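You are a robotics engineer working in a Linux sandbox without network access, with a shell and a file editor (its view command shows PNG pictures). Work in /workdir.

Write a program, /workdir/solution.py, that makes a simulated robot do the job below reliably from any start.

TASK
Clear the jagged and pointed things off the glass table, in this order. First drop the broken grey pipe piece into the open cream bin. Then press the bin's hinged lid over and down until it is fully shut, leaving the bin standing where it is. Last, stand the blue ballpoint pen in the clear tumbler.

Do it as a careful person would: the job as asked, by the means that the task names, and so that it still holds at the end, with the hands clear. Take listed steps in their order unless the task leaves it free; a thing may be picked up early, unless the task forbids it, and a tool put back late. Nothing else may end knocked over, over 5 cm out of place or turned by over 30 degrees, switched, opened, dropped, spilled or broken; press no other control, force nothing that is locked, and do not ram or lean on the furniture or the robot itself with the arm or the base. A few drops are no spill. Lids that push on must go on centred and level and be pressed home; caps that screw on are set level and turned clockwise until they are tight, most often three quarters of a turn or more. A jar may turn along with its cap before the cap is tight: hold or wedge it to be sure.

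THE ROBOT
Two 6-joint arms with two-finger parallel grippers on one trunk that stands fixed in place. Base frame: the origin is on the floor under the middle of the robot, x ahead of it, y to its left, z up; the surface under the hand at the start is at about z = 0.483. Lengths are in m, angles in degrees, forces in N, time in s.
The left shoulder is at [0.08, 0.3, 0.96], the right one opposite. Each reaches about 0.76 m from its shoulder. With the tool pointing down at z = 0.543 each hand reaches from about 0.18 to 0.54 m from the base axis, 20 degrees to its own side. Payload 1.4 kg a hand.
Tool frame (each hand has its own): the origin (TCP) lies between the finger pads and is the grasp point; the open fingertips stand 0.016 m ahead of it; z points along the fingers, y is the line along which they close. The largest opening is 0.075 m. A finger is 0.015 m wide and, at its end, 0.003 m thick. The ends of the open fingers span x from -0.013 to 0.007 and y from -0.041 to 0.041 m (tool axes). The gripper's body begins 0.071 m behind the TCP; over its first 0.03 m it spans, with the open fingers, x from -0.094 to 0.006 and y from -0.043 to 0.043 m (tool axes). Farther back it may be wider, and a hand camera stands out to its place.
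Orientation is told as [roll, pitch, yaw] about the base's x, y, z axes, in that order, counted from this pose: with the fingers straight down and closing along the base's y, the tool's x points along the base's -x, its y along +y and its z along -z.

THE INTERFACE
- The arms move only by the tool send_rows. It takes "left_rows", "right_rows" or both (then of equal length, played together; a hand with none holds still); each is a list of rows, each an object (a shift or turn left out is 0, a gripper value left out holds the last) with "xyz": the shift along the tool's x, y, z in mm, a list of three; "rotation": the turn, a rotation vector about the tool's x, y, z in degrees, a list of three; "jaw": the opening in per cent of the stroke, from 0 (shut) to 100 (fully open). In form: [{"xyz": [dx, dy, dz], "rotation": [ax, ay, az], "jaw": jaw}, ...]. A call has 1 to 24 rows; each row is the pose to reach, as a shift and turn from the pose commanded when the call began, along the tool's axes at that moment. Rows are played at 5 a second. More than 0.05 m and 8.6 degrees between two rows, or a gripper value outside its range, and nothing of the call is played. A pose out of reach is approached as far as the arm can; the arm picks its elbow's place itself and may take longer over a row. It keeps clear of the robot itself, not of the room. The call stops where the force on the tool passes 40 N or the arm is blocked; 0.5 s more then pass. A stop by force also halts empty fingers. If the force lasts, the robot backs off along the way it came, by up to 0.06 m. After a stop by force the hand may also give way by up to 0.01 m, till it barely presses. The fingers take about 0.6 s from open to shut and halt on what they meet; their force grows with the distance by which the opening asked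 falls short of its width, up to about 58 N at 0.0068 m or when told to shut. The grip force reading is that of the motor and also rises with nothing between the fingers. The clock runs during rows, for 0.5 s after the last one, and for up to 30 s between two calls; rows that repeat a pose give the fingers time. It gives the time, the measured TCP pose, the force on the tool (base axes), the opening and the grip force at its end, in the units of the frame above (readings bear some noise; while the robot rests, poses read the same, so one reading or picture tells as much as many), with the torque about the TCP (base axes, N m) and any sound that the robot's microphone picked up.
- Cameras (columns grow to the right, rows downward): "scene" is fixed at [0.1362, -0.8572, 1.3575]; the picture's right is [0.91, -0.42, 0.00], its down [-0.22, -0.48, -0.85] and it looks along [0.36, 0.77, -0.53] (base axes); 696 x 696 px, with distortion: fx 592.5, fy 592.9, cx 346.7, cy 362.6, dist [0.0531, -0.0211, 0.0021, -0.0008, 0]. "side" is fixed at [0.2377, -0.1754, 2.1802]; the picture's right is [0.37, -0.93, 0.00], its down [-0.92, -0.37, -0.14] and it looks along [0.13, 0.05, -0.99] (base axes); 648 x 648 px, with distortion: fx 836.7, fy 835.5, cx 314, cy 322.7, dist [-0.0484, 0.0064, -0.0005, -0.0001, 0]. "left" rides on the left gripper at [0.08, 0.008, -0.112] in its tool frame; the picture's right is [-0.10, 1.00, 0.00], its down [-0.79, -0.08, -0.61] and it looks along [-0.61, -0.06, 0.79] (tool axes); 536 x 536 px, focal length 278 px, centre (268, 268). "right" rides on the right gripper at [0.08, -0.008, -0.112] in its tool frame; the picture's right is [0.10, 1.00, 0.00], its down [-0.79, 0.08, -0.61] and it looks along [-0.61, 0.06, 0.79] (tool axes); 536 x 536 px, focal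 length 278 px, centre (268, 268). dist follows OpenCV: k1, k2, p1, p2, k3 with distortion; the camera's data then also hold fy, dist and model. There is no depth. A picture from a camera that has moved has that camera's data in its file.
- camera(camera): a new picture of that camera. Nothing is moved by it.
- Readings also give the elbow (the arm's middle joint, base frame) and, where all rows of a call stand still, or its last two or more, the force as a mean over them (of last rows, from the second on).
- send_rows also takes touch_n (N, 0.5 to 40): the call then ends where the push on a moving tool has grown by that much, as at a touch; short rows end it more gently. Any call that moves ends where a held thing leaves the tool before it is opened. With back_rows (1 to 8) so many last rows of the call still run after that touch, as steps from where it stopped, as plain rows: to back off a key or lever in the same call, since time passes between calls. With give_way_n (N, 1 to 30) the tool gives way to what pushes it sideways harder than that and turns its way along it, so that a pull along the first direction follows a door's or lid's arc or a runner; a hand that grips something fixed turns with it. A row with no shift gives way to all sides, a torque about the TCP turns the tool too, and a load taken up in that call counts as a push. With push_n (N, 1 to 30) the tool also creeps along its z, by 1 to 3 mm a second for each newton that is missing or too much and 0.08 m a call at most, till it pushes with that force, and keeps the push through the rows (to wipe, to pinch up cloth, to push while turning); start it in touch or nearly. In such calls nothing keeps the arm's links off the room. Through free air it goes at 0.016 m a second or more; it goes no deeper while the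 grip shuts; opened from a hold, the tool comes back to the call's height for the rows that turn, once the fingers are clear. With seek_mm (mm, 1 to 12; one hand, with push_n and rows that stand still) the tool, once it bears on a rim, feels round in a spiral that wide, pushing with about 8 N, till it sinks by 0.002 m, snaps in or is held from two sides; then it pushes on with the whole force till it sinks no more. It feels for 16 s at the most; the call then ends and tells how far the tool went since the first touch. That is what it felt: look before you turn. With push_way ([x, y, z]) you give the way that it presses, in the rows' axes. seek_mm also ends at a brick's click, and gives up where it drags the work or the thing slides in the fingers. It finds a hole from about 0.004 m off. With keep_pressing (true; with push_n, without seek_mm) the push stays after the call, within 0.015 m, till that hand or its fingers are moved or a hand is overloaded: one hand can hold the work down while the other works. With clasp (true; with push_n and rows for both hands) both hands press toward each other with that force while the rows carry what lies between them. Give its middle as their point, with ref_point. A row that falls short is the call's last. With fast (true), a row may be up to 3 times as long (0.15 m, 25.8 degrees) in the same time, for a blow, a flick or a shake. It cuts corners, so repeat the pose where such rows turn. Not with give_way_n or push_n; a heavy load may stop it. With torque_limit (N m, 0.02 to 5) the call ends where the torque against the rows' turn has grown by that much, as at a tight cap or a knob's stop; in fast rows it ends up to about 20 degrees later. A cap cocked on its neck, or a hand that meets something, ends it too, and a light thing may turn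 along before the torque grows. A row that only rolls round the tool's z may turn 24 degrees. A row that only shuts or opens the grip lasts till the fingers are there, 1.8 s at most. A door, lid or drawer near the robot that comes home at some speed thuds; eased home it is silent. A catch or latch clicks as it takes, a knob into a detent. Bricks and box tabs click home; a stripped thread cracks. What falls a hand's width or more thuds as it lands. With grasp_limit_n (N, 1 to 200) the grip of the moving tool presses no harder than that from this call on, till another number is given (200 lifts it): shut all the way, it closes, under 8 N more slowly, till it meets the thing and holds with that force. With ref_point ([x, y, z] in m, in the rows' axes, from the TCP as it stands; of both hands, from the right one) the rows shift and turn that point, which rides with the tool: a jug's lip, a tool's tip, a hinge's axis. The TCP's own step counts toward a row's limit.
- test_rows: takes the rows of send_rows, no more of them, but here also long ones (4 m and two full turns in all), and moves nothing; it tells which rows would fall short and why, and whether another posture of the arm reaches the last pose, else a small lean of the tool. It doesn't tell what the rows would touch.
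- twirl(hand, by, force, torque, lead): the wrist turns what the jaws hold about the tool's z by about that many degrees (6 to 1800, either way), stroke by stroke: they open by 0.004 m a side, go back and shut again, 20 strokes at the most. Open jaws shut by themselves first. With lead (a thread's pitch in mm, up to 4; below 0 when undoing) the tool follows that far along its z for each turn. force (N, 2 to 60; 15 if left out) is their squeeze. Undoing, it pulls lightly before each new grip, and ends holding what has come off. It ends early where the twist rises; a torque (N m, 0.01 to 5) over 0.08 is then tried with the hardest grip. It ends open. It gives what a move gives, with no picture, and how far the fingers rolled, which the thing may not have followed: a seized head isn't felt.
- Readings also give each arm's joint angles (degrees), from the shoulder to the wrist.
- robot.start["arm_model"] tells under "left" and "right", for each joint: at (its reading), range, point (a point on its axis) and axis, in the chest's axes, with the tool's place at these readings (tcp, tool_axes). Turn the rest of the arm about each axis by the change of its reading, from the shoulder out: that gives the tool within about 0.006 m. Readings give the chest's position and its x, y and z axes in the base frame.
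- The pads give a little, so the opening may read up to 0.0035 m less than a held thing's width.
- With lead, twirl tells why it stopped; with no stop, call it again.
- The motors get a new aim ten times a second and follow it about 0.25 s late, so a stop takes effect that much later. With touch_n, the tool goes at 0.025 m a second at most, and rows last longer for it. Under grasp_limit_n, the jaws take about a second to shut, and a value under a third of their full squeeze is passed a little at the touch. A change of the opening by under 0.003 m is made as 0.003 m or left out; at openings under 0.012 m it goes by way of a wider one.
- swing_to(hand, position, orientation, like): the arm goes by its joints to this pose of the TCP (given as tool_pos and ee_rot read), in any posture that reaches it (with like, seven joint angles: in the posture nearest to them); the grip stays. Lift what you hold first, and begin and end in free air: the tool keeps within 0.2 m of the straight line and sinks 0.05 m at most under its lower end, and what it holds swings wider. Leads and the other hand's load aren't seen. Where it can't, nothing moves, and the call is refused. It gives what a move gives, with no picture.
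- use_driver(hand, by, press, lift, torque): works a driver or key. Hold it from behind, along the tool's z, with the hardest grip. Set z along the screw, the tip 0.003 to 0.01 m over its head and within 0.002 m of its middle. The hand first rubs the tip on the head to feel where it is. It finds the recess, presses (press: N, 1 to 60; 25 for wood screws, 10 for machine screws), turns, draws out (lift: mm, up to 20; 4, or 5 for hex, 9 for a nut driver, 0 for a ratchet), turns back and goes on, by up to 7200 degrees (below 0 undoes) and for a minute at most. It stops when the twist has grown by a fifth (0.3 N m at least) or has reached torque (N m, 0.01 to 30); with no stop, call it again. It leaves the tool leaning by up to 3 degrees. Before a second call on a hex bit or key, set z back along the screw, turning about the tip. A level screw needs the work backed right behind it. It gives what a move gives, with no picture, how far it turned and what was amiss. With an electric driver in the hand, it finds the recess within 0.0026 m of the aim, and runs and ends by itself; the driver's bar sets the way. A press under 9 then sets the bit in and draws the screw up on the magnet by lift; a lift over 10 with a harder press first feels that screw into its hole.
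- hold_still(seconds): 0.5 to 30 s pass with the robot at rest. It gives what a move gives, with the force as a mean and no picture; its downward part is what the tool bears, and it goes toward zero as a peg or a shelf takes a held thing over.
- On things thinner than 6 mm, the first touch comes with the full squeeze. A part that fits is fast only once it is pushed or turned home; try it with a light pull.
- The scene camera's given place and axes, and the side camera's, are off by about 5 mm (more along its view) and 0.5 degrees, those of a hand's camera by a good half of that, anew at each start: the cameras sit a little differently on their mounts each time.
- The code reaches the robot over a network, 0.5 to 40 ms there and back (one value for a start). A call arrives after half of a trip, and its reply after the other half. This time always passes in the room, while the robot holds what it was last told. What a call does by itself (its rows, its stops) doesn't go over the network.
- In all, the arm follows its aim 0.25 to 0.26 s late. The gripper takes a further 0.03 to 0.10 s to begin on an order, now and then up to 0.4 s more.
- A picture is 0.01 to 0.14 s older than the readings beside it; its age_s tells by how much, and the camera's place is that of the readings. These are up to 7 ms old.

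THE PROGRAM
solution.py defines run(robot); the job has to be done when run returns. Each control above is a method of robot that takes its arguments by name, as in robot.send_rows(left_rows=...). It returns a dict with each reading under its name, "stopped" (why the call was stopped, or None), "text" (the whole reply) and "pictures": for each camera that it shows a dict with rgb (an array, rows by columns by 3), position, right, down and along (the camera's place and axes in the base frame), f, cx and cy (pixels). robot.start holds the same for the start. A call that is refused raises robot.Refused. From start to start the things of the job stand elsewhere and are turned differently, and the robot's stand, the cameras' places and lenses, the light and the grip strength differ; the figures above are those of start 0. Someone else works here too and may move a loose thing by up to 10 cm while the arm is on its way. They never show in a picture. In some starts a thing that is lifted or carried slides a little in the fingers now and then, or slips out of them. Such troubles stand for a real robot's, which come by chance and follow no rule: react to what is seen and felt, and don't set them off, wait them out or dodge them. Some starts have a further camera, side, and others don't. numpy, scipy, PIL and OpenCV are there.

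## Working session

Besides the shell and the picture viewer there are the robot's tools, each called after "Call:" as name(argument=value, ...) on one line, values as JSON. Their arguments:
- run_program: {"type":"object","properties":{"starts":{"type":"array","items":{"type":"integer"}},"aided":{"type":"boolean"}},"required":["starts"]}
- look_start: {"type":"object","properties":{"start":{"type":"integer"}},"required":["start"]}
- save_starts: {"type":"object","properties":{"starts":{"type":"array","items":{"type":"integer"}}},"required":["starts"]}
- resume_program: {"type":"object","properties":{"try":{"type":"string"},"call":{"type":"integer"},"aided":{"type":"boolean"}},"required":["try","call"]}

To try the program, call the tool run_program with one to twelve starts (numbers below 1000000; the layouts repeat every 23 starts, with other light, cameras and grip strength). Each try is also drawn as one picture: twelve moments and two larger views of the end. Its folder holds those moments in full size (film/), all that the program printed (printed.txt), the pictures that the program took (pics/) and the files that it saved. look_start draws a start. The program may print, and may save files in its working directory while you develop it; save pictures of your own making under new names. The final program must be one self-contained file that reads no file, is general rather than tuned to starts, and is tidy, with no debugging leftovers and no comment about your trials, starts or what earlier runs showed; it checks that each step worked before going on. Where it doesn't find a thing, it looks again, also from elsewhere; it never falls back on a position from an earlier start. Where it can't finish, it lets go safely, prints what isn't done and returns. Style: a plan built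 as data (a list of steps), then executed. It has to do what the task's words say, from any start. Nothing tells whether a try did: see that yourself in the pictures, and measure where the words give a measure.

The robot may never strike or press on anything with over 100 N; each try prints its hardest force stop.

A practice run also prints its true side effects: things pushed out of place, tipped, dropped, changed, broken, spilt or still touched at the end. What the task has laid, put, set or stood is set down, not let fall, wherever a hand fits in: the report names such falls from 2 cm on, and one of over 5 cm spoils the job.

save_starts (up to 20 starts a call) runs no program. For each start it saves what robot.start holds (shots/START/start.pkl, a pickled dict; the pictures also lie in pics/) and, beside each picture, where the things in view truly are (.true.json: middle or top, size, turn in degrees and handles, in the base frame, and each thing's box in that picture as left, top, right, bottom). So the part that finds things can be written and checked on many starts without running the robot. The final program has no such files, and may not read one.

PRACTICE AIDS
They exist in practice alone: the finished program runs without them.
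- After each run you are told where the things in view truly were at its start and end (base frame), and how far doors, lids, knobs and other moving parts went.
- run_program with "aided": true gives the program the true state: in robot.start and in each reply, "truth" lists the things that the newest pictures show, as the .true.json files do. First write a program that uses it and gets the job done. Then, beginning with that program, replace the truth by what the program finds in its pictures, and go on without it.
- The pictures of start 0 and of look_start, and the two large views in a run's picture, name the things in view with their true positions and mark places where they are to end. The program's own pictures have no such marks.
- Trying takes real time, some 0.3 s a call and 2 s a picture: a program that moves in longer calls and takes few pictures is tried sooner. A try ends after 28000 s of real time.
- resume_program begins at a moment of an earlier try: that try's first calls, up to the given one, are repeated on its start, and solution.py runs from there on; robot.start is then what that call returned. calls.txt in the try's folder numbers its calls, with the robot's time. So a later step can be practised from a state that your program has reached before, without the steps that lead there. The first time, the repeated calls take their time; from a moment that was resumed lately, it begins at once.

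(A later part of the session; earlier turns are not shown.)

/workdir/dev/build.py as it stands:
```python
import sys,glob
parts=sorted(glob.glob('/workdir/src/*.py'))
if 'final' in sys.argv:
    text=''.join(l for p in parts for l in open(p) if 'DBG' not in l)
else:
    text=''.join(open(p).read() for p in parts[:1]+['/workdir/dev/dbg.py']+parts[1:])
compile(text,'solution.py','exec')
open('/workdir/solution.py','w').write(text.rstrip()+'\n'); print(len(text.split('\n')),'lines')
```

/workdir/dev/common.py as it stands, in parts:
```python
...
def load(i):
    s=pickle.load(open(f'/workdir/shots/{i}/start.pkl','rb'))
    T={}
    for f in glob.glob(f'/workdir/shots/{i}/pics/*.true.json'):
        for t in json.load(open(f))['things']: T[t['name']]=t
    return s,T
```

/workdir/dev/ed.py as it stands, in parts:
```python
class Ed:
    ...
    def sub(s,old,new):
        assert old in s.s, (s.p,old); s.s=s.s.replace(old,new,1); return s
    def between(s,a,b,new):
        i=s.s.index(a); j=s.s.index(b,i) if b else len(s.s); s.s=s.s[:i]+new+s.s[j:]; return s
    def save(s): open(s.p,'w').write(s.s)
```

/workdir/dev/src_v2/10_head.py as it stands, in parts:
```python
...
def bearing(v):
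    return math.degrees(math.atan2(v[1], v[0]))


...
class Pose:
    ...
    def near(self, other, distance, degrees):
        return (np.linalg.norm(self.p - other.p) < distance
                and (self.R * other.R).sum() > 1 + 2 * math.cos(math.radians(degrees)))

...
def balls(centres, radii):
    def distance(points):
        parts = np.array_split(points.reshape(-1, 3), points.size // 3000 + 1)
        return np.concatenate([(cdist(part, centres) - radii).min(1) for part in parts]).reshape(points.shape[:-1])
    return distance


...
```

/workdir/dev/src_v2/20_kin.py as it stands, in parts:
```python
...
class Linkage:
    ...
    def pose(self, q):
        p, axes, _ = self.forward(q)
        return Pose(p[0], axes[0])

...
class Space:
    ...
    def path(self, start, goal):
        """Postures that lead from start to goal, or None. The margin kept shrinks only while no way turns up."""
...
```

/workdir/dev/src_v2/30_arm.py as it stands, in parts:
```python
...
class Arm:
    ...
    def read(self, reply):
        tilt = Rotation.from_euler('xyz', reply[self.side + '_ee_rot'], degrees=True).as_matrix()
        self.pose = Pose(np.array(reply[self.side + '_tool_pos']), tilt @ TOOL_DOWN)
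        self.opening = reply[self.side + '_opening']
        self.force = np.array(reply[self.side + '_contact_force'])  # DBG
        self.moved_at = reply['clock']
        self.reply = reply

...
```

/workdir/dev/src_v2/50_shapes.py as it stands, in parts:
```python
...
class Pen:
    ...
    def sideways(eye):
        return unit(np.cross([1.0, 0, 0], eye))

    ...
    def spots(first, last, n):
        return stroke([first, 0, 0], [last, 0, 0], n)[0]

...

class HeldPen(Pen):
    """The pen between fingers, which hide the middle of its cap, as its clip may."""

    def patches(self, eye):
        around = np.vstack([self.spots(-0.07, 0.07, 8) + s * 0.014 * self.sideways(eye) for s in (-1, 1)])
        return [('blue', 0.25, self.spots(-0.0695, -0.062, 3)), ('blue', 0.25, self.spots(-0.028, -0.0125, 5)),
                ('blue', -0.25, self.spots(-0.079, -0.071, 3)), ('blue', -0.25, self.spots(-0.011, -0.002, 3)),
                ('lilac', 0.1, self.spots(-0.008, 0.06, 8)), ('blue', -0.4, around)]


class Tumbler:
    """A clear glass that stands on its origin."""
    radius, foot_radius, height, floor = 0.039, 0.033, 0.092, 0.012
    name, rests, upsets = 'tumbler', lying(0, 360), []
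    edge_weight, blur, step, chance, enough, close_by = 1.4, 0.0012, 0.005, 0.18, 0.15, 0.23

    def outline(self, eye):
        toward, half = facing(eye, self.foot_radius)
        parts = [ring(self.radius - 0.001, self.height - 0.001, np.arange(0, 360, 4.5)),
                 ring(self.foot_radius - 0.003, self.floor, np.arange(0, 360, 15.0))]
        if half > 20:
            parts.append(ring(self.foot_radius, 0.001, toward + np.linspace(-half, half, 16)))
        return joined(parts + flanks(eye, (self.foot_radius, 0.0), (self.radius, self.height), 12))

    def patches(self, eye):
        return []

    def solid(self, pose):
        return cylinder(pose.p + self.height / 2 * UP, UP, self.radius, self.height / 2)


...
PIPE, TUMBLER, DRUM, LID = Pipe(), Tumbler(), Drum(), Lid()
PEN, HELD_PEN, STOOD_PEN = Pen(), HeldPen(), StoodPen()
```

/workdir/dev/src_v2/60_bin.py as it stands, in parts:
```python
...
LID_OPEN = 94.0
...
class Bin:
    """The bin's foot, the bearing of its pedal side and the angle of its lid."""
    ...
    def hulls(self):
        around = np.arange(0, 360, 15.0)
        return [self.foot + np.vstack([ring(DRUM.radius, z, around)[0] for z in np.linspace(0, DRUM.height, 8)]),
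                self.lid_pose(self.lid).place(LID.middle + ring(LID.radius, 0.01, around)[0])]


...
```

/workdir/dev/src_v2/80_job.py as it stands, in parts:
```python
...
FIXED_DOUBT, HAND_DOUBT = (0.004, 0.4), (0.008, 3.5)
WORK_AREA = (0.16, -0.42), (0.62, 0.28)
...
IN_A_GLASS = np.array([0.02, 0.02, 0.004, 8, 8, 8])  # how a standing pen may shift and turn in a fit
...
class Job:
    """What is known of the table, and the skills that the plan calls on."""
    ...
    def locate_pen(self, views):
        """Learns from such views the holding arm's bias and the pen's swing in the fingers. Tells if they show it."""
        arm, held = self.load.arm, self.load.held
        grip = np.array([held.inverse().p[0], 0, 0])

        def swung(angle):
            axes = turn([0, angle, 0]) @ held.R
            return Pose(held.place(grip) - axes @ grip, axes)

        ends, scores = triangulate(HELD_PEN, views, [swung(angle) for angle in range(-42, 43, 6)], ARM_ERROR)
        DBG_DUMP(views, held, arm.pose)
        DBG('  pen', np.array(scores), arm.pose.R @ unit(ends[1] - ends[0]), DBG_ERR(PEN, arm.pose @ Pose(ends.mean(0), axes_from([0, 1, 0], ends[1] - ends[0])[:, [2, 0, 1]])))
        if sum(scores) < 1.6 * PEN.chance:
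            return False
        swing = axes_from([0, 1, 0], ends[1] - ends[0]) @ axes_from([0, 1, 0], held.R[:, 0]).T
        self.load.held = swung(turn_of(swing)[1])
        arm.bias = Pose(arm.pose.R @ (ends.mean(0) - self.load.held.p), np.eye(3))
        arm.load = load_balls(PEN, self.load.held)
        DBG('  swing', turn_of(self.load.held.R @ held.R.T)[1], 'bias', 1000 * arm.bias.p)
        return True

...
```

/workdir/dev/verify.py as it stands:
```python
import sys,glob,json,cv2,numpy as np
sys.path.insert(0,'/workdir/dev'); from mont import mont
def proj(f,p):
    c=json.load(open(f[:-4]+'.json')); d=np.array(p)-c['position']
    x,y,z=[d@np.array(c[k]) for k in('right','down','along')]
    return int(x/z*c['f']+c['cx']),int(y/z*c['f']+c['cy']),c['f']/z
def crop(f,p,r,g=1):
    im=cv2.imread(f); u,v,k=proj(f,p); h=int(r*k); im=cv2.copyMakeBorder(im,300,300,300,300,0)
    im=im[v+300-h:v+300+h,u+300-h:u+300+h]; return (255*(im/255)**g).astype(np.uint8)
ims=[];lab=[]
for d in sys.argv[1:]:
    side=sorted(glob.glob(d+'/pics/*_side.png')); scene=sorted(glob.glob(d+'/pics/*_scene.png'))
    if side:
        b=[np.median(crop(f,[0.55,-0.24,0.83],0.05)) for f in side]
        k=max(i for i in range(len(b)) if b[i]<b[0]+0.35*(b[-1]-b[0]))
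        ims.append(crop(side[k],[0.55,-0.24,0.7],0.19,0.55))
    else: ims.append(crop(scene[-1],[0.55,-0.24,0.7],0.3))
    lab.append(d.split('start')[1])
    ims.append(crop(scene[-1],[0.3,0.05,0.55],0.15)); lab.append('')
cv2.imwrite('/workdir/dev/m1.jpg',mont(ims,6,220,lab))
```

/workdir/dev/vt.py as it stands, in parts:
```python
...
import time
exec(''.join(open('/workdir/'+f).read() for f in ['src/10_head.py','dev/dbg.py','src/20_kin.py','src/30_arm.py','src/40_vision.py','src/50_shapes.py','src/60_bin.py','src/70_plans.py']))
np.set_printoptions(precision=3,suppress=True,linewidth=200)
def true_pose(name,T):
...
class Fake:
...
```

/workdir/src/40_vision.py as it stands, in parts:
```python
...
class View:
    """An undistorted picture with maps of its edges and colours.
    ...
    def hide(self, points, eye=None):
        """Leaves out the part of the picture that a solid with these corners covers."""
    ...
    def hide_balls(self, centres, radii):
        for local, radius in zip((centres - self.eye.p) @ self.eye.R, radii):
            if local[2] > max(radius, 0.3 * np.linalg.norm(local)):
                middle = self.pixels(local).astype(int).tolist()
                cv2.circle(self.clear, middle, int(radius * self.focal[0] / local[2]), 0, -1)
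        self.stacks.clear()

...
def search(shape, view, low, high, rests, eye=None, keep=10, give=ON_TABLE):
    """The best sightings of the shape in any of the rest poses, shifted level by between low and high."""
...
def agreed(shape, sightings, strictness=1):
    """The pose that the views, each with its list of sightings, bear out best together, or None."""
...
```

```bash
cd /workdir; pgrep -fa t_pen.py; pkill -f dev/t_pen.py; rm -f dev/pen_res_9.pkl dev/pen_res_0.08.pkl
cat > dev/t_wb5.py <<'E'
import os; os.environ['OMP_NUM_THREADS']='1'; os.environ['OPENBLAS_NUM_THREADS']='1'
exec(open('/workdir/dev/vt.py').read()); exec(open('/workdir/src/80_job.py').read())
cv2.setNumThreads(1)
from multiprocessing import Pool
def one(i):
    global NEUTRAL
    s,T=load(i); job=Job(Fake(s)); b=true_pose('bin',T); B=Bin(b.p,bearing(b.R[:,0]),LID_OPEN); tp=true_pose('pen',T); out=[]
    for NEUTRAL in (9,0.08):
        row=[]; seen=[]
        for c in ('scene','side'):
            v=View(s['pictures'][c],FIXED_DOUBT)
            for a in job.arms: v.hide_balls(*a.balls())
            for h in B.hulls(): v.hide(h)
            f=search(PEN,v,*WORK_AREA,PEN.rests); seen.append(f)
            row+=[max([x.score for x in f if x.pose.near(tp,0.04,15)]+[0]),max([x.score for x in f if not x.pose.near(tp,0.04,15)]+[0])]
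        for lists in (seen,seen[:1]):
            pl=agreed(PEN,lists); row.append(0 if not pl else 1 if pl.near(tp,0.04,15) else -1)
        out.append(row)
    return i,np.array(out)
if __name__=='__main__':
    ids=sorted(int(d) for d in os.listdir('/workdir/shots')); R=[]
    with Pool(2) as p:
        for i,r in p.imap(one,ids): print(i,r[0].round(2),r[1].round(2),flush=True); R.append(r)
    R=np.array(R); pickle.dump((ids,R),open('dev/wb5.pkl','wb'))
    for k in (0,1):
        print('old' if k==0 else 'wb',*[np.percentile(R[:,k,c],[5,25,50] if c%2==0 else [50,90,100]).round(2) for c in range(4)],'both',[(R[:,k,4]==v).sum() for v in (1,0,-1)],'scene only',[(R[:,k,5]==v).sum() for v in (1,0,-1)])
E
python dev/t_wb5.py > dev/wb5.txt 2>&1; tail -70 dev/wb5.txt
```

```text
Still running in the background as job /tmp/bash_jobs.1000/265ac9832500 (pid 9538).
```

```bash
cd /workdir; cat dev/wb5.txt
```

```text
0 [0.89 0.59 0.91 0.53 1.   1.  ] [0.9  0.58 0.91 0.53 1.   1.  ]
1 [0.92 0.62 0.95 0.55 1.   1.  ] [0.92 0.62 0.95 0.55 1.   1.  ]
2 [0.93 0.55 0.86 0.54 1.   1.  ] [0.93 0.55 0.86 0.54 1.   1.  ]
3 [0.92 0.57 0.95 0.55 1.   1.  ] [0.94 0.58 0.95 0.55 1.   1.  ]
4 [0.94 0.55 0.84 0.56 1.   1.  ] [0.94 0.56 0.9  0.57 1.   1.  ]
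5 [0.93 0.68 0.96 0.56 1.   1.  ] [0.92 0.63 0.96 0.56 1.   1.  ]
6 [0.91 0.67 0.94 0.57 1.   1.  ] [0.91 0.67 0.94 0.57 1.   1.  ]
7 [0.   0.26 0.89 0.54 1.   0.  ] [0.   0.27 0.89 0.54 1.   0.  ]
8 [0.95 0.56 0.93 0.54 1.   1.  ] [0.94 0.59 0.94 0.54 1.   1.  ]
9 [0.95 0.55 0.94 0.54 1.   1.  ] [0.95 0.56 0.94 0.56 1.   1.  ]
10 [0.96 0.53 0.93 0.56 1.   1.  ] [0.95 0.53 0.93 0.56 1.   1.  ]
11 [0.93 0.54 0.89 0.53 1.   1.  ] [0.93 0.54 0.9  0.54 1.   1.  ]
12 [0.95 0.55 0.94 0.54 1.   1.  ] [0.94 0.57 0.93 0.54 1.   1.  ]
13 [0.94 0.58 0.94 0.54 1.   1.  ] [0.94 0.58 0.94 0.54 1.   1.  ]
14 [0.94 0.59 0.94 0.55 1.   1.  ] [0.94 0.59 0.94 0.55 1.   1.  ]
15 [0.96 0.56 0.95 0.56 1.   1.  ] [0.94 0.59 0.95 0.56 1.   1.  ]
16 [0.94 0.55 0.87 0.54 1.   1.  ] [0.94 0.55 0.89 0.54 1.   1.  ]
17 [0.93 0.57 0.89 0.55 1.   1.  ] [0.94 0.56 0.89 0.55 1.   1.  ]
18 [0.92 0.56 0.92 0.55 1.   1.  ] [0.93 0.56 0.92 0.55 1.   1.  ]
19 [0.73 0.52 0.87 0.57 1.   1.  ] [0.73 0.52 0.87 0.57 1.   1.  ]
20 [0.96 0.59 0.93 0.59 1.   1.  ] [0.96 0.59 0.93 0.59 1.   1.  ]
21 [0.94 0.56 0.95 0.55 1.   1.  ] [0.93 0.59 0.95 0.55 1.   1.  ]
22 [0.94 0.65 0.93 0.55 1.   1.  ] [0.92 0.65 0.92 0.58 1.   1.  ]
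100 [0.94 0.58 0.92 0.55 1.   1.  ] [0.94 0.58 0.92 0.55 1.   1.  ]
101 [0.96 0.52 0.94 0.56 1.   1.  ] [0.94 0.53 0.94 0.56 1.   1.  ]
102 [0.95 0.55 0.96 0.56 1.   1.  ] [0.95 0.55 0.95 0.57 1.   1.  ]
103 [0.95 0.56 0.9  0.55 1.   1.  ] [0.94 0.57 0.9  0.55 1.   1.  ]
104 [0.92 0.61 0.94 0.54 1.   1.  ] [0.92 0.61 0.94 0.54 1.   1.  ]
105 [0.95 0.54 0.95 0.53 1.   1.  ] [0.93 0.58 0.94 0.56 1.   1.  ]
106 [0.93 0.7  0.95 0.55 1.   1.  ] [0.92 0.7  0.95 0.55 1.   1.  ]
107 [0.96 0.54 0.94 0.56 1.   1.  ] [0.95 0.56 0.94 0.56 1.   1.  ]
108 [0.95 0.55 0.94 0.55 1.   1.  ] [0.94 0.57 0.94 0.55 1.   1.  ]
109 [0.96 0.55 0.93 0.55 1.   1.  ] [0.95 0.57 0.93 0.55 1.   1.  ]
110 [0.94 0.59 0.95 0.54 1.   1.  ] [0.94 0.6  0.95 0.54 1.   1.  ]
111 [0.   0.21 0.87 0.55 1.   0.  ] [0.   0.21 0.9  0.55 1.   0.  ]
112 [0.92 0.55 0.91 0.56 1.   1.  ] [0.92 0.55 0.91 0.56 1.   1.  ]
113 [0.94 0.54 0.93 0.56 1.   1.  ] [0.92 0.55 0.93 0.56 1.   1.  ]
114 [0.93 0.63 0.93 0.55 1.   1.  ] [0.92 0.64 0.94 0.55 1.   1.  ]
115 [0.93 0.61 0.89 0.53 1.   1.  ] [0.92 0.62 0.89 0.53 1.   1.  ]
116 [0.95 0.56 0.91 0.53 1.   1.  ] [0.94 0.57 0.91 0.53 1.   1.  ]
117 [0.94 0.52 0.85 0.53 1.   1.  ] [0.93 0.53 0.87 0.53 1.   1.  ]
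118 [0.94 0.55 0.9  0.54 1.   1.  ] [0.94 0.57 0.94 0.55 1.   1.  ]
119 [0.94 0.51 0.93 0.55 1.   1.  ] [0.94 0.54 0.94 0.56 1.   1.  ]
120 [0.93 0.71 0.95 0.55 1.   1.  ] [0.92 0.7  0.95 0.55 1.   1.  ]
121 [0.95 0.6  0.89 0.56 1.   1.  ] [0.95 0.6  0.91 0.56 1.   1.  ]
122 [0.92 0.57 0.92 0.56 1.   1.  ] [0.92 0.57 0.92 0.57 1.   1.  ]
223 [0.96 0.55 0.92 0.56 1.   1.  ] [0.96 0.56 0.92 0.56 1.   1.  ]
324 [0.94 0.55 0.95 0.55 1.   1.  ] [0.93 0.57 0.95 0.55 1.   1.  ]
425 [0.94 0.55 0.89 0.53 1.   1.  ] [0.94 0.55 0.9  0.53 1.   1.  ]
526 [0.95 0.54 0.94 0.57 1.   1.  ] [0.94 0.54 0.94 0.57 1.   1.  ]
627 [0.95 0.56 0.94 0.59 1.   1.  ] [0.94 0.56 0.94 0.59 1.   1.  ]
728 [0.9  0.55 0.93 0.53 1.   1.  ] [0.89 0.56 0.93 0.53 1.   1.  ]
829 [0.94 0.59 0.93 0.54 1.   1.  ] [0.94 0.59 0.93 0.54 1.   1.  ]
930 [0.93 0.55 0.92 0.55 1.   1.  ] [0.94 0.56 0.92 0.55 1.   1.  ]
1031 [0.   0.22 0.88 0.55 1.   0.  ] [0.22 0.24 0.9  0.55 1.   0.  ]
2032 [0.94 0.55 0.92 0.55 1.   1.  ] [0.93 0.57 0.92 0.55 1.   1.  ]
3033 [0.96 0.6  0.96 0.57 1.   1.  ] [0.95 0.59 0.96 0.57 1.   1.  ]
4034 [0.95 0.55 0.92 0.54 1.   1.  ] [0.94 0.57 0.92 0.54 1.   1.  ]
5035 [0.93 0.57 0.91 0.53 1.   1.  ] [0.93 0.59 0.91 0.54 1.   1.  ]
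6036 [0.95 0.56 0.94 0.54 1.   1.  ] [0.93 0.58 0.94 0.54 1.   1.  ]
7037 [0.94 0.55 0.92 0.53 1.   1.  ] [0.93 0.58 0.92 0.53 1.   1.  ]
8038 [0.96 0.55 0.95 0.55 1.   1.  ] [0.96 0.55 0.95 0.55 1.   1.  ]
9039 [0.95 0.57 0.95 0.55 1.   1.  ] [0.94 0.59 0.95 0.57 1.   1.  ]
46010 [0.95 0.53 0.96 0.55 1.   1.  ] [0.95 0.55 0.96 0.55 1.   1.  ]
old [0.76 0.93 0.94] [0.55 0.62 0.71] [0.87 0.91 0.93] [0.55 0.56 0.59] both [np.int64(64), np.int64(0), np.int64(0)] scene only [np.int64(61), np.int64(3), np.int64(0)]
wb [0.76 0.92 0.94] [0.57 0.62 0.7 ] [0.89 0.91 0.93] [0.55 0.57 0.59] both [np.int64(64), np.int64(0), np.int64(0)] scene only [np.int64(61), np.int64(3), np.int64(0)]
```

```bash
cd /workdir; python - <<'E'
import sys; sys.path.insert(0,'dev')
from ed import Ed
Ed('50_shapes.py').between('class HeldPen(Pen):','class Tumbler:','''class HeldPen(Pen):
    """The pen between fingers. They may hide its cap's white sleeve, so all that is asked of that is not to be blue."""

    def patches(self, eye):
        def beside(spots, offset):
            return np.vstack([spots + s * offset * self.sideways(eye) for s in (-1, 1)])

        return [('blue', 0.25, self.spots(-0.0695, -0.062, 3)), ('blue', 0.25, self.spots(-0.028, -0.0125, 5)),
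                ('blue', -0.25, self.spots(-0.079, -0.071, 3)), ('blue', -0.25, self.spots(-0.011, -0.002, 3)),
                ('blue', -0.2, beside(self.spots(-0.057, -0.033, 3), 0.003)),
                ('blue', -0.4, beside(self.spots(-0.07, 0.07, 8), 0.014)), ('lilac', 0.1, self.spots(-0.008, 0.06, 8))]


''').save()
Ed('80_job.py').sub('1.6 * PEN.chance','1.5 * PEN.chance').save()
E
cat > dev/t_wb6.py <<'E'
import os; os.environ['OMP_NUM_THREADS']='1'; os.environ['OPENBLAS_NUM_THREADS']='1'
exec(open('/workdir/dev/vt.py').read()); exec(open('/workdir/src/80_job.py').read())
cv2.setNumThreads(1)
from multiprocessing import Pool
def one(i):
    global NEUTRAL
    s,T=load(i); job=Job(Fake(s)); job.places[TUMBLER]=true_pose('tum',T); out=[]
    for NEUTRAL in (9,0.08):
        vs=[View(s['pictures'][c],FIXED_DOUBT) for c in ('scene','side')]
        m=job.places[TUMBLER].p[:2]
        seen=[search(STOOD_PEN,v,m-0.02,m+0.02,STOOD_PEN.rests,give=IN_A_GLASS) for v in vs]
        p=agreed(STOOD_PEN,seen)
        out.append([x[0].score if x else 0 for x in seen]+[p is not None and abs(p.R[2,0])>0.6])
    return out
if __name__=='__main__':
    ids=sorted(int(d) for d in os.listdir('/workdir/shots'))
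    with Pool(2) as p: R=np.array(p.map(one,ids),float)
    for k in (0,1): print(k,*[np.percentile(R[:,k,c],[50,90,100]).round(2) for c in (0,1)],'false passes',[i for i,r in zip(ids,R) if r[k,2]])
E
time python dev/t_wb6.py; python dev/build.py
```

```text
0 [0.2  0.25 0.33] [0.15 0.21 0.29] false passes []
1 [0.2  0.26 0.3 ] [0.16 0.22 0.29] false passes []
1859 lines
real	0m44.404s
user	1m22.770s
sys	0m3.858s
```

Call:
run_program(starts=[46021])

```text
start 46021: the program ran to its end; ended at 196 s after 96 calls; force stops 0; side effects: none; picture: runs/031_start46021/film.png
truly, at the start (base frame, m): broken pipe piece middle [0.297, -0.226, 0.51], turned 116.0 degrees; bin top [0.55, -0.23, 0.507], turned 180.0 degrees; pedal bin lid middle [0.55, -0.378, 0.957], turned to 94.0 degrees (shut 0.0, open 94.0); ballpoint pen middle [0.349, 0.142, 0.488], turned -8.0 degrees; tumbler top [0.35, 0.035, 0.495], turned 150.0 degrees; mobile phone middle [0.564, 0.383, 0.584], turned 160.0 degrees; pedal bin middle [0.55, -0.23, 0.656], turned 180.0 degrees
truly, at the end (base frame, m): pedal bin lid middle [0.55, -0.229, 0.846], turned to -0.0 degrees (shut 0.0, open 94.0); ballpoint pen middle [0.355, 0.013, 0.558], turned -90.0 degrees; tumbler top [0.35, 0.035, 0.495], turned 150.0 degrees
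truly, parts that move: pedal bin lid turns from 0 (shut) to 94 (open) degrees: 94 at the start, -0 to 94 on the way, -0 at the end; pedal turns from 0 (shut) to 6 (open) degrees: -0 at the start, -0 to -0 on the way, -0 at the end
The job is done.
```

```bash
cd /workdir; grep -E "pen |swing|leans|TROUBLE|=====|peak" runs/031_start46021/log.txt | cut -c1-200; ls runs/031_start46021/*.jpg | tail -12
```

```text
===== take_pipe
===== drop_pipe
===== pipe_is_in_bin
===== shut_lid
===== lid_is_shut
===== take_pen
find pen [0.351 0.137 0.488] 
close pen 1 [0.764 0.493 0.424 0.327]
close pen 1 [0.731 0.479 0.359 0.324]
close pen 1 [0.723 0.483 0.445 0.355]
===== stand_pen
best 0.0969 the pen cannot be brought into the tumbler in view of the other hand
  pen [0.724 0.474] [ 0.026 -0.382  0.924] 
  swing -1.0032 bias [  6.705   5.202 -22.1  ]
best 0.056 the pen cannot be brought into the tumbler
  pen [0.707 0.519] [ 0.002 -0.368  0.93 ] 
  swing -0.2868 bias [  7.04    5.708 -22.654]
best 0.0563 the pen cannot be brought into the tumbler
  pen [0.708 0.389] [ 0.004 -0.368  0.93 ] 
  swing 0.0627 bias [  7.565   4.216 -22.252]
best 0.0563 the pen cannot be brought into the tumbler
===== pen_is_in_tumbler
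leans [array([0.8  , 0.792, 0.593]), array([0.793, 0.774, 0.759])]
===== wind_up
===== hands_are_clear
peak MB 362 cpu 50.8761
runs/031_start46021/fit05.jpg
runs/031_start46021/fit06.jpg
runs/031_start46021/fit07.jpg
runs/031_start46021/fit08.jpg
runs/031_start46021/fit09.jpg
runs/031_start46021/fit10.jpg
runs/031_start46021/fit12.jpg
runs/031_start46021/fit13.jpg
runs/031_start46021/fit14.jpg
runs/031_start46021/fit16.jpg
runs/031_start46021/fit17.jpg
runs/031_start46021/fit18.jpg
```

View /workdir/runs/031_start46021/film.png

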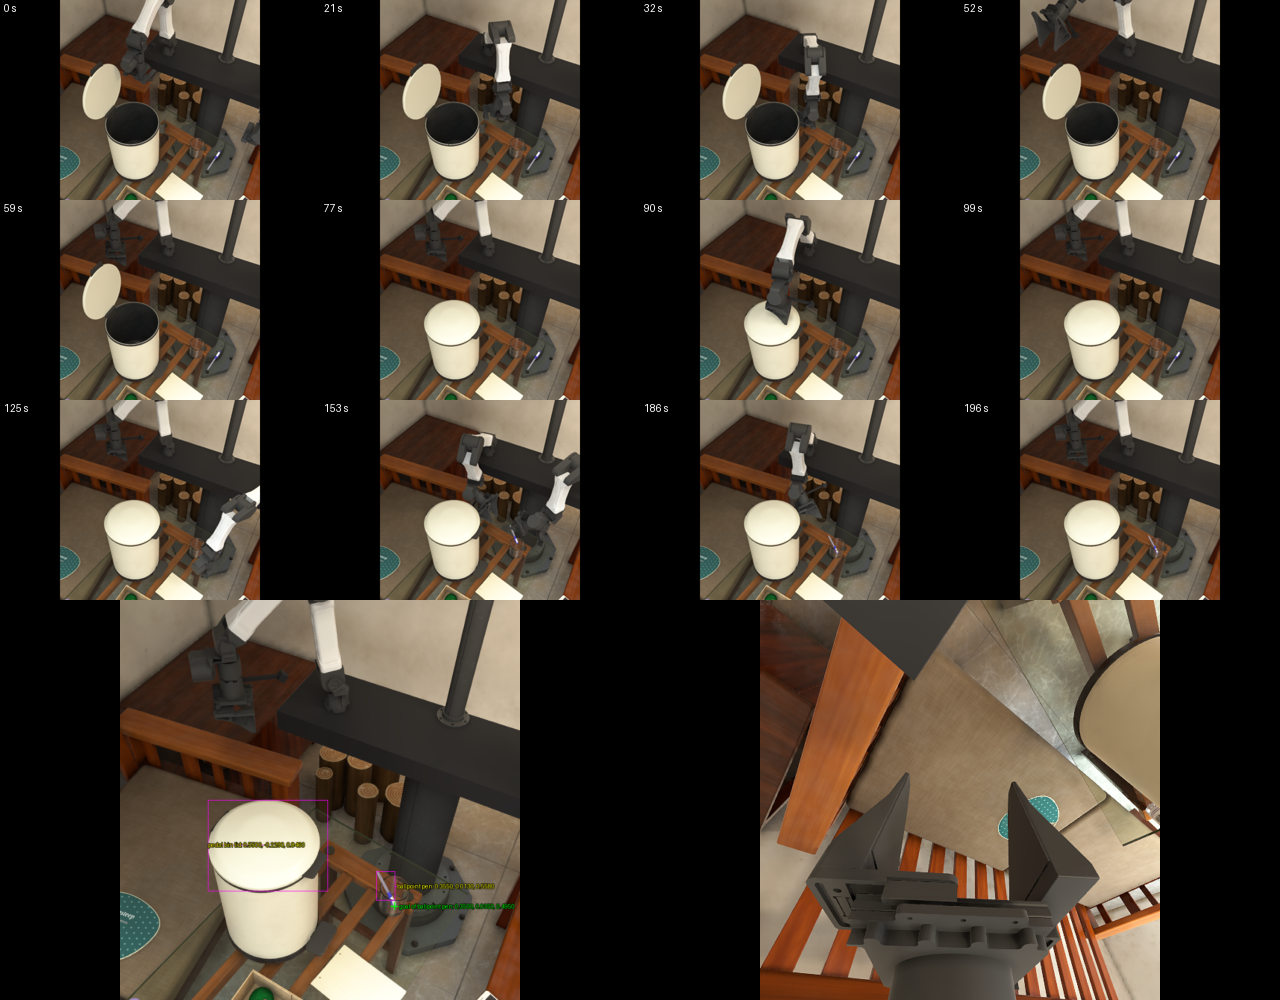

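```bash
cd /workdir; python dev/build.py final; python dev/lint.py; awk 'length>120' solution.py | wc -l; grep -nE "DBG|open\(|pickle|truth|imwrite" solution.py; diff solution.py dev/solution_v2.py; for d in runs/02[0-9]_*; do n=$(ls $d/pics/*_side.png 2>/dev/null | wc -l); [ $n -le 1 ] && echo "$d scene-only: $(tail -1 $d/printed.txt)"; done; cp solution.py dev/solution_v3.py
```

```text
1779 lines
unused def run
unused arg patches eye
unused arg patches eye
0
490d489
< NEUTRAL = 0.08  # by how much red exceeds blue in a picture's greyer parts, given white light
529d527
<         warmth = np.clip(np.percentile(red - blue, 30) - NEUTRAL, 0, 0.25)
534,535c532,533
<             'blue': ramp(blue - np.maximum(red - warmth, green - warmth / 2), 0.1, 0.4),
<             'lilac': ramp((red + blue) / 2 - green, 0.0, 0.06) * ramp(red - blue - warmth, 0.3, 0.1),
---
>             'blue': ramp(blue - np.maximum(red, green), 0.1, 0.4),
>             'lilac': ramp((red + blue) / 2 - green, 0.0, 0.06) * ramp(red - blue, 0.3, 0.1),
913c911
<     """The pen between fingers. They may hide its cap's white sleeve, so all that is asked of that is not to be blue."""
---
>     """The pen between fingers, which hide the middle of its cap, as its clip may."""
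916,918c914
<         def beside(spots, offset):
<             return np.vstack([spots + s * offset * self.sideways(eye) for s in (-1, 1)])
< 
---
>         around = np.vstack([self.spots(-0.07, 0.07, 8) + s * 0.014 * self.sideways(eye) for s in (-1, 1)])
921,922c917
<                 ('blue', -0.2, beside(self.spots(-0.057, -0.033, 3), 0.003)),
<                 ('blue', -0.4, beside(self.spots(-0.07, 0.07, 8), 0.014)), ('lilac', 0.1, self.spots(-0.008, 0.06, 8))]
---
>                 ('lilac', 0.1, self.spots(-0.008, 0.06, 8)), ('blue', -0.4, around)]
1653c1648
<         if sum(scores) < 1.5 * PEN.chance:
---
>         if sum(scores) < 1.6 * PEN.chance:
runs/020_start0 scene-only: The job is done.
runs/020_start1 scene-only: The job is done.
runs/020_start2 scene-only: The job is done.
runs/020_start3 scene-only: The job is done.
runs/020_start4 scene-only: The job is done.
runs/020_start5 scene-only: The job is done.
runs/020_start6 scene-only: The job is done.
runs/020_start7 scene-only: Not done: drop the pipe piece in the bin; shut the bin's lid; stand the pen in the tumbler.
runs/021_start12 scene-only: 
runs/021_start13 scene-only: The job is done.
runs/021_start14 scene-only: The job is done.
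runs/021_start18 scene-only: The job is done.
runs/021_start19 scene-only: The job is done.
runs/021_start20 scene-only: The job is done.
runs/021_start7 scene-only: The job is done.
runs/021_start8 scene-only: The job is done.
runs/022_start103 scene-only: The job is done.
runs/022_start104 scene-only: The job is done.
runs/022_start106 scene-only: The job is done.
runs/022_start107 scene-only: The job is done.
runs/022_start110 scene-only: The job is done.
runs/022_start112 scene-only: The job is done.
```

Call:
run_program(starts=[69000,69001,69002,69003,69004,69005,69006,69007])

```text
start 69000: the program ran to its end; ended at 227 s after 94 calls; force stops 0; side effects: none; picture: runs/032_start69000/film.png
truly, at the start (base frame, m): broken pipe piece middle [0.272, -0.232, 0.51], turned -170.0 degrees; bin top [0.541, -0.263, 0.507], turned -14.0 degrees; pedal bin lid middle [0.578, -0.12, 0.957], turned to 94.0 degrees (shut 0.0, open 94.0); ballpoint pen middle [0.472, 0.025, 0.488], turned -113.0 degrees; tumbler top [0.372, 0.001, 0.495], turned 95.0 degrees; mobile phone middle [0.564, 0.383, 0.584], turned 160.0 degrees; pedal bin middle [0.541, -0.263, 0.656], turned -14.0 degrees; pedal middle [0.504, -0.408, 0.522], turned to -0.0 degrees (shut 0.0, open 6.0)
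truly, at the end (base frame, m): pedal bin lid middle [0.541, -0.264, 0.846], turned to -0.0 degrees (shut 0.0, open 94.0); ballpoint pen middle [0.38, -0.009, 0.551], turned 99.0 degrees; tumbler top [0.372, 0.001, 0.495], turned 95.0 degrees
truly, parts that move: pedal bin lid turns from 0 (shut) to 94 (open) degrees: 94 at the start, -0 to 94 on the way, -0 at the end; pedal turns from 0 (shut) to 6 (open) degrees: -0 at the start, -0 to -0 on the way, -0 at the end
The job is done.

start 69001: the program ran to its end; ended at 248 s after 103 calls; force stops 0; side effects: none; picture: runs/032_start69001/film.png
truly, at the start (base frame, m): broken pipe piece middle [0.314, -0.198, 0.51], turned 172.0 degrees; pedal bin lid middle [0.55, -0.378, 0.957], turned to 94.0 degrees (shut 0.0, open 94.0); ballpoint pen middle [0.311, 0.13, 0.488], turned 172.0 degrees; tumbler top [0.259, 0.038, 0.495], turned 138.0 degrees; mobile phone middle [0.564, 0.383, 0.584], turned 160.0 degrees; pedal bin middle [0.55, -0.23, 0.656], turned 180.0 degrees
truly, at the end (base frame, m): pedal bin lid middle [0.55, -0.229, 0.846], turned to -0.0 degrees (shut 0.0, open 94.0); ballpoint pen middle [0.254, 0.028, 0.551], turned 72.0 degrees; tumbler top [0.259, 0.038, 0.495], turned 138.0 degrees
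truly, parts that move: pedal bin lid turns from 0 (shut) to 94 (open) degrees: 94 at the start, -0 to 94 on the way, -0 at the end; pedal turns from 0 (shut) to 6 (open) degrees: -0 at the start, -0 to -0 on the way, -0 at the end
take_pipe: the pipe piece is no longer where it was seen
The job is done.

start 69002: the program ran to its end; ended at 250 s after 104 calls; force stops 0; side effects: none; picture: runs/032_start69002/film.png
truly, at the start (base frame, m): broken pipe piece middle [0.305, -0.275, 0.51], turned 132.0 degrees; pedal bin lid middle [0.531, -0.389, 0.957], turned to 94.0 degrees (shut 0.0, open 94.0); ballpoint pen middle [0.452, 0.112, 0.488], turned 96.0 degrees; tumbler top [0.248, 0.113, 0.495], turned 108.0 degrees; mobile phone middle [0.564, 0.383, 0.584], turned 160.0 degrees; pedal bin middle [0.542, -0.241, 0.656], turned 176.0 degrees; tumbler middle [0.248, 0.113, 0.529], turned 108.0 degrees
truly, at the end (base frame, m): pedal bin lid middle [0.542, -0.24, 0.846], turned to -0.0 degrees (shut 0.0, open 94.0); ballpoint pen middle [0.245, 0.102, 0.551], turned 83.0 degrees; tumbler top [0.248, 0.113, 0.495], turned 108.0 degrees; plastic bag middle [0.184, 0.52, 0.412]; mobile phone middle [0.564, 0.383, 0.584], turned 160.0 degrees
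truly, parts that move: pedal bin lid turns from 0 (shut) to 94 (open) degrees: 94 at the start, -0 to 94 on the way, -0 at the end; pedal turns from 0 (shut) to 6 (open) degrees: -0 at the start, -0 to -0 on the way, -0 at the end
take_pipe: the pipe piece is no longer where it was seen
The job is done.

start 69003: the program ran to its end; ended at 231 s after 101 calls; force stops 0; side effects: none; picture: runs/032_start69003/film.png
truly, at the start (base frame, m): broken pipe piece middle [0.25, -0.162, 0.51], turned 98.0 degrees; bin top [0.55, -0.23, 0.507], turned 180.0 degrees; pedal bin lid middle [0.55, -0.378, 0.957], turned to 94.0 degrees (shut 0.0, open 94.0); ballpoint pen middle [0.406, 0.035, 0.488], turned 59.0 degrees; tumbler top [0.279, -0.003, 0.495], turned -18.0 degrees; mobile phone middle [0.564, 0.383, 0.584], turned 160.0 degrees; pedal bin middle [0.55, -0.23, 0.656], turned 180.0 degrees
truly, at the end (base frame, m): pedal bin lid middle [0.55, -0.229, 0.846], turned to -0.0 degrees (shut 0.0, open 94.0); ballpoint pen middle [0.272, -0.026, 0.559], turned -119.0 degrees; tumbler top [0.279, -0.003, 0.495], turned -18.0 degrees; plastic bag middle [0.184, 0.52, 0.412]
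truly, parts that move: pedal bin lid turns from 0 (shut) to 94 (open) degrees: 94 at the start, -0 to 94 on the way, -0 at the end; pedal turns from 0 (shut) to 6 (open) degrees: -0 at the start, -0 to -0 on the way, -0 at the end
take_pen: the pen is no longer where it was seen
The job is done.

start 69004: the program ran to its end; ended at 215 s after 91 calls; force stops 0; side effects: none; picture: runs/032_start69004/film.png
truly, at the start (base frame, m): broken pipe piece middle [0.31, -0.15, 0.51], turned -73.0 degrees; pedal bin lid middle [0.577, -0.399, 0.957], turned to 94.0 degrees (shut 0.0, open 94.0); ballpoint pen middle [0.392, 0.004, 0.488], turned -47.0 degrees; tumbler top [0.285, 0.132, 0.495], turned 3.0 degrees; mobile phone middle [0.564, 0.383, 0.584], turned 160.0 degrees; pedal bin middle [0.572, -0.251, 0.656], turned -178.0 degrees; tumbler middle [0.285, 0.132, 0.529], turned 3.0 degrees; pedal middle [0.567, -0.101, 0.522], turned to -0.0 degrees (shut 0.0, open 6.0)
truly, at the end (base frame, m): pedal bin lid middle [0.572, -0.25, 0.846], turned to -0.0 degrees (shut 0.0, open 94.0); ballpoint pen middle [0.278, 0.155, 0.559], turned 108.0 degrees; tumbler top [0.285, 0.132, 0.495], turned 3.0 degrees; mobile phone middle [0.564, 0.383, 0.584], turned 160.0 degrees
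truly, parts that move: pedal bin lid turns from 0 (shut) to 94 (open) degrees: 94 at the start, -0 to 94 on the way, -0 at the end; pedal turns from 0 (shut) to 6 (open) degrees: -0 at the start, -0 to -0 on the way, -0 at the end
The job is done.

start 69005: the program ran to its end; ended at 204 s after 90 calls; force stops 0; side effects: none; picture: runs/032_start69005/film.png
truly, at the start (base frame, m): broken pipe piece middle [0.261, -0.163, 0.51], turned 105.0 degrees; bin top [0.55, -0.28, 0.507], turned 180.0 degrees; pedal bin lid middle [0.55, -0.428, 0.957], turned to 94.0 degrees (shut 0.0, open 94.0); ballpoint pen middle [0.408, -0.016, 0.488], turned -114.0 degrees; tumbler top [0.291, 0.007, 0.495], turned 124.0 degrees; mobile phone middle [0.564, 0.333, 0.584], turned 160.0 degrees; pedal bin middle [0.55, -0.28, 0.656], turned 180.0 degrees; pedal middle [0.55, -0.13, 0.522], turned to -0.0 degrees (shut 0.0, open 6.0)
truly, at the end (base frame, m): pedal bin lid middle [0.55, -0.279, 0.846], turned to -0.0 degrees (shut 0.0, open 94.0); ballpoint pen middle [0.29, -0.005, 0.551], turned 62.0 degrees; tumbler top [0.291, 0.007, 0.495], turned 124.0 degrees; plastic bag middle [0.184, 0.47, 0.412]
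truly, parts that move: pedal bin lid turns from 0 (shut) to 94 (open) degrees: 94 at the start, -0 to 94 on the way, -0 at the end; pedal turns from 0 (shut) to 6 (open) degrees: -0 at the start, -0 to -0 on the way, -0 at the end
The job is done.

start 69006: the program ran to its end; ended at 212 s after 98 calls; force stops 0; side effects: none; picture: runs/032_start69006/film.png
truly, at the start (base frame, m): broken pipe piece middle [0.277, -0.217, 0.51], turned 77.0 degrees; bin top [0.55, -0.28, 0.507], turned 180.0 degrees; pedal bin lid middle [0.55, -0.428, 0.957], turned to 94.0 degrees (shut 0.0, open 94.0); ballpoint pen middle [0.405, -0.03, 0.488], turned -177.0 degrees; tumbler top [0.28, 0.057, 0.495], turned -141.0 degrees; mobile phone middle [0.564, 0.333, 0.584], turned 160.0 degrees; pedal bin middle [0.55, -0.28, 0.656], turned 180.0 degrees; pedal middle [0.55, -0.13, 0.522], turned to -0.0 degrees (shut 0.0, open 6.0)
truly, at the end (base frame, m): pedal bin lid middle [0.55, -0.279, 0.846], turned to -0.0 degrees (shut 0.0, open 94.0); ballpoint pen middle [0.283, 0.079, 0.56], turned 80.0 degrees; tumbler top [0.28, 0.057, 0.495], turned -141.0 degrees
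truly, parts that move: pedal bin lid turns from 0 (shut) to 94 (open) degrees: 94 at the start, -0 to 94 on the way, -0 at the end; pedal turns from 0 (shut) to 6 (open) degrees: -0 at the start, -0 to -0 on the way, -0 at the end; phone side key slides from 0 (shut) to 1 (open) mm: -0 at the start, -0 to -0 on the way, -0 at the end
The job is done.

start 69007: the program ran to its end; ended at 222 s after 94 calls; force stops 0; side effects: none; picture: runs/032_start69007/film.png
truly, at the start (base frame, m): broken pipe piece middle [0.313, -0.26, 0.51], turned 143.0 degrees; bin top [0.559, -0.255, 0.507], turned -4.0 degrees; pedal bin lid middle [0.569, -0.108, 0.957], turned to 94.0 degrees (shut 0.0, open 94.0); ballpoint pen middle [0.432, 0.144, 0.488], turned -169.0 degrees; tumbler top [0.351, -0.002, 0.495], turned 68.0 degrees; mobile phone middle [0.564, 0.383, 0.584], turned 160.0 degrees; pedal bin middle [0.559, -0.255, 0.656], turned -4.0 degrees; pedal middle [0.549, -0.405, 0.522], turned to -0.0 degrees (shut 0.0, open 6.0)
truly, at the end (base frame, m): pedal bin lid middle [0.559, -0.256, 0.846], turned to -0.0 degrees (shut 0.0, open 94.0); ballpoint pen middle [0.353, -0.013, 0.552], turned 80.0 degrees
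truly, parts that move: pedal bin lid turns from 0 (shut) to 94 (open) degrees: 94 at the start, -0 to 94 on the way, -0 at the end; pedal turns from 0 (shut) to 6 (open) degrees: -0 at the start, -0 to -0 on the way, -0 at the end
The job is done.
```

```bash
cd /workdir; cmp solution.py dev/solution_v3.py && echo unchanged; python dev/verify.py runs/032_*
```

```text
unchanged
```

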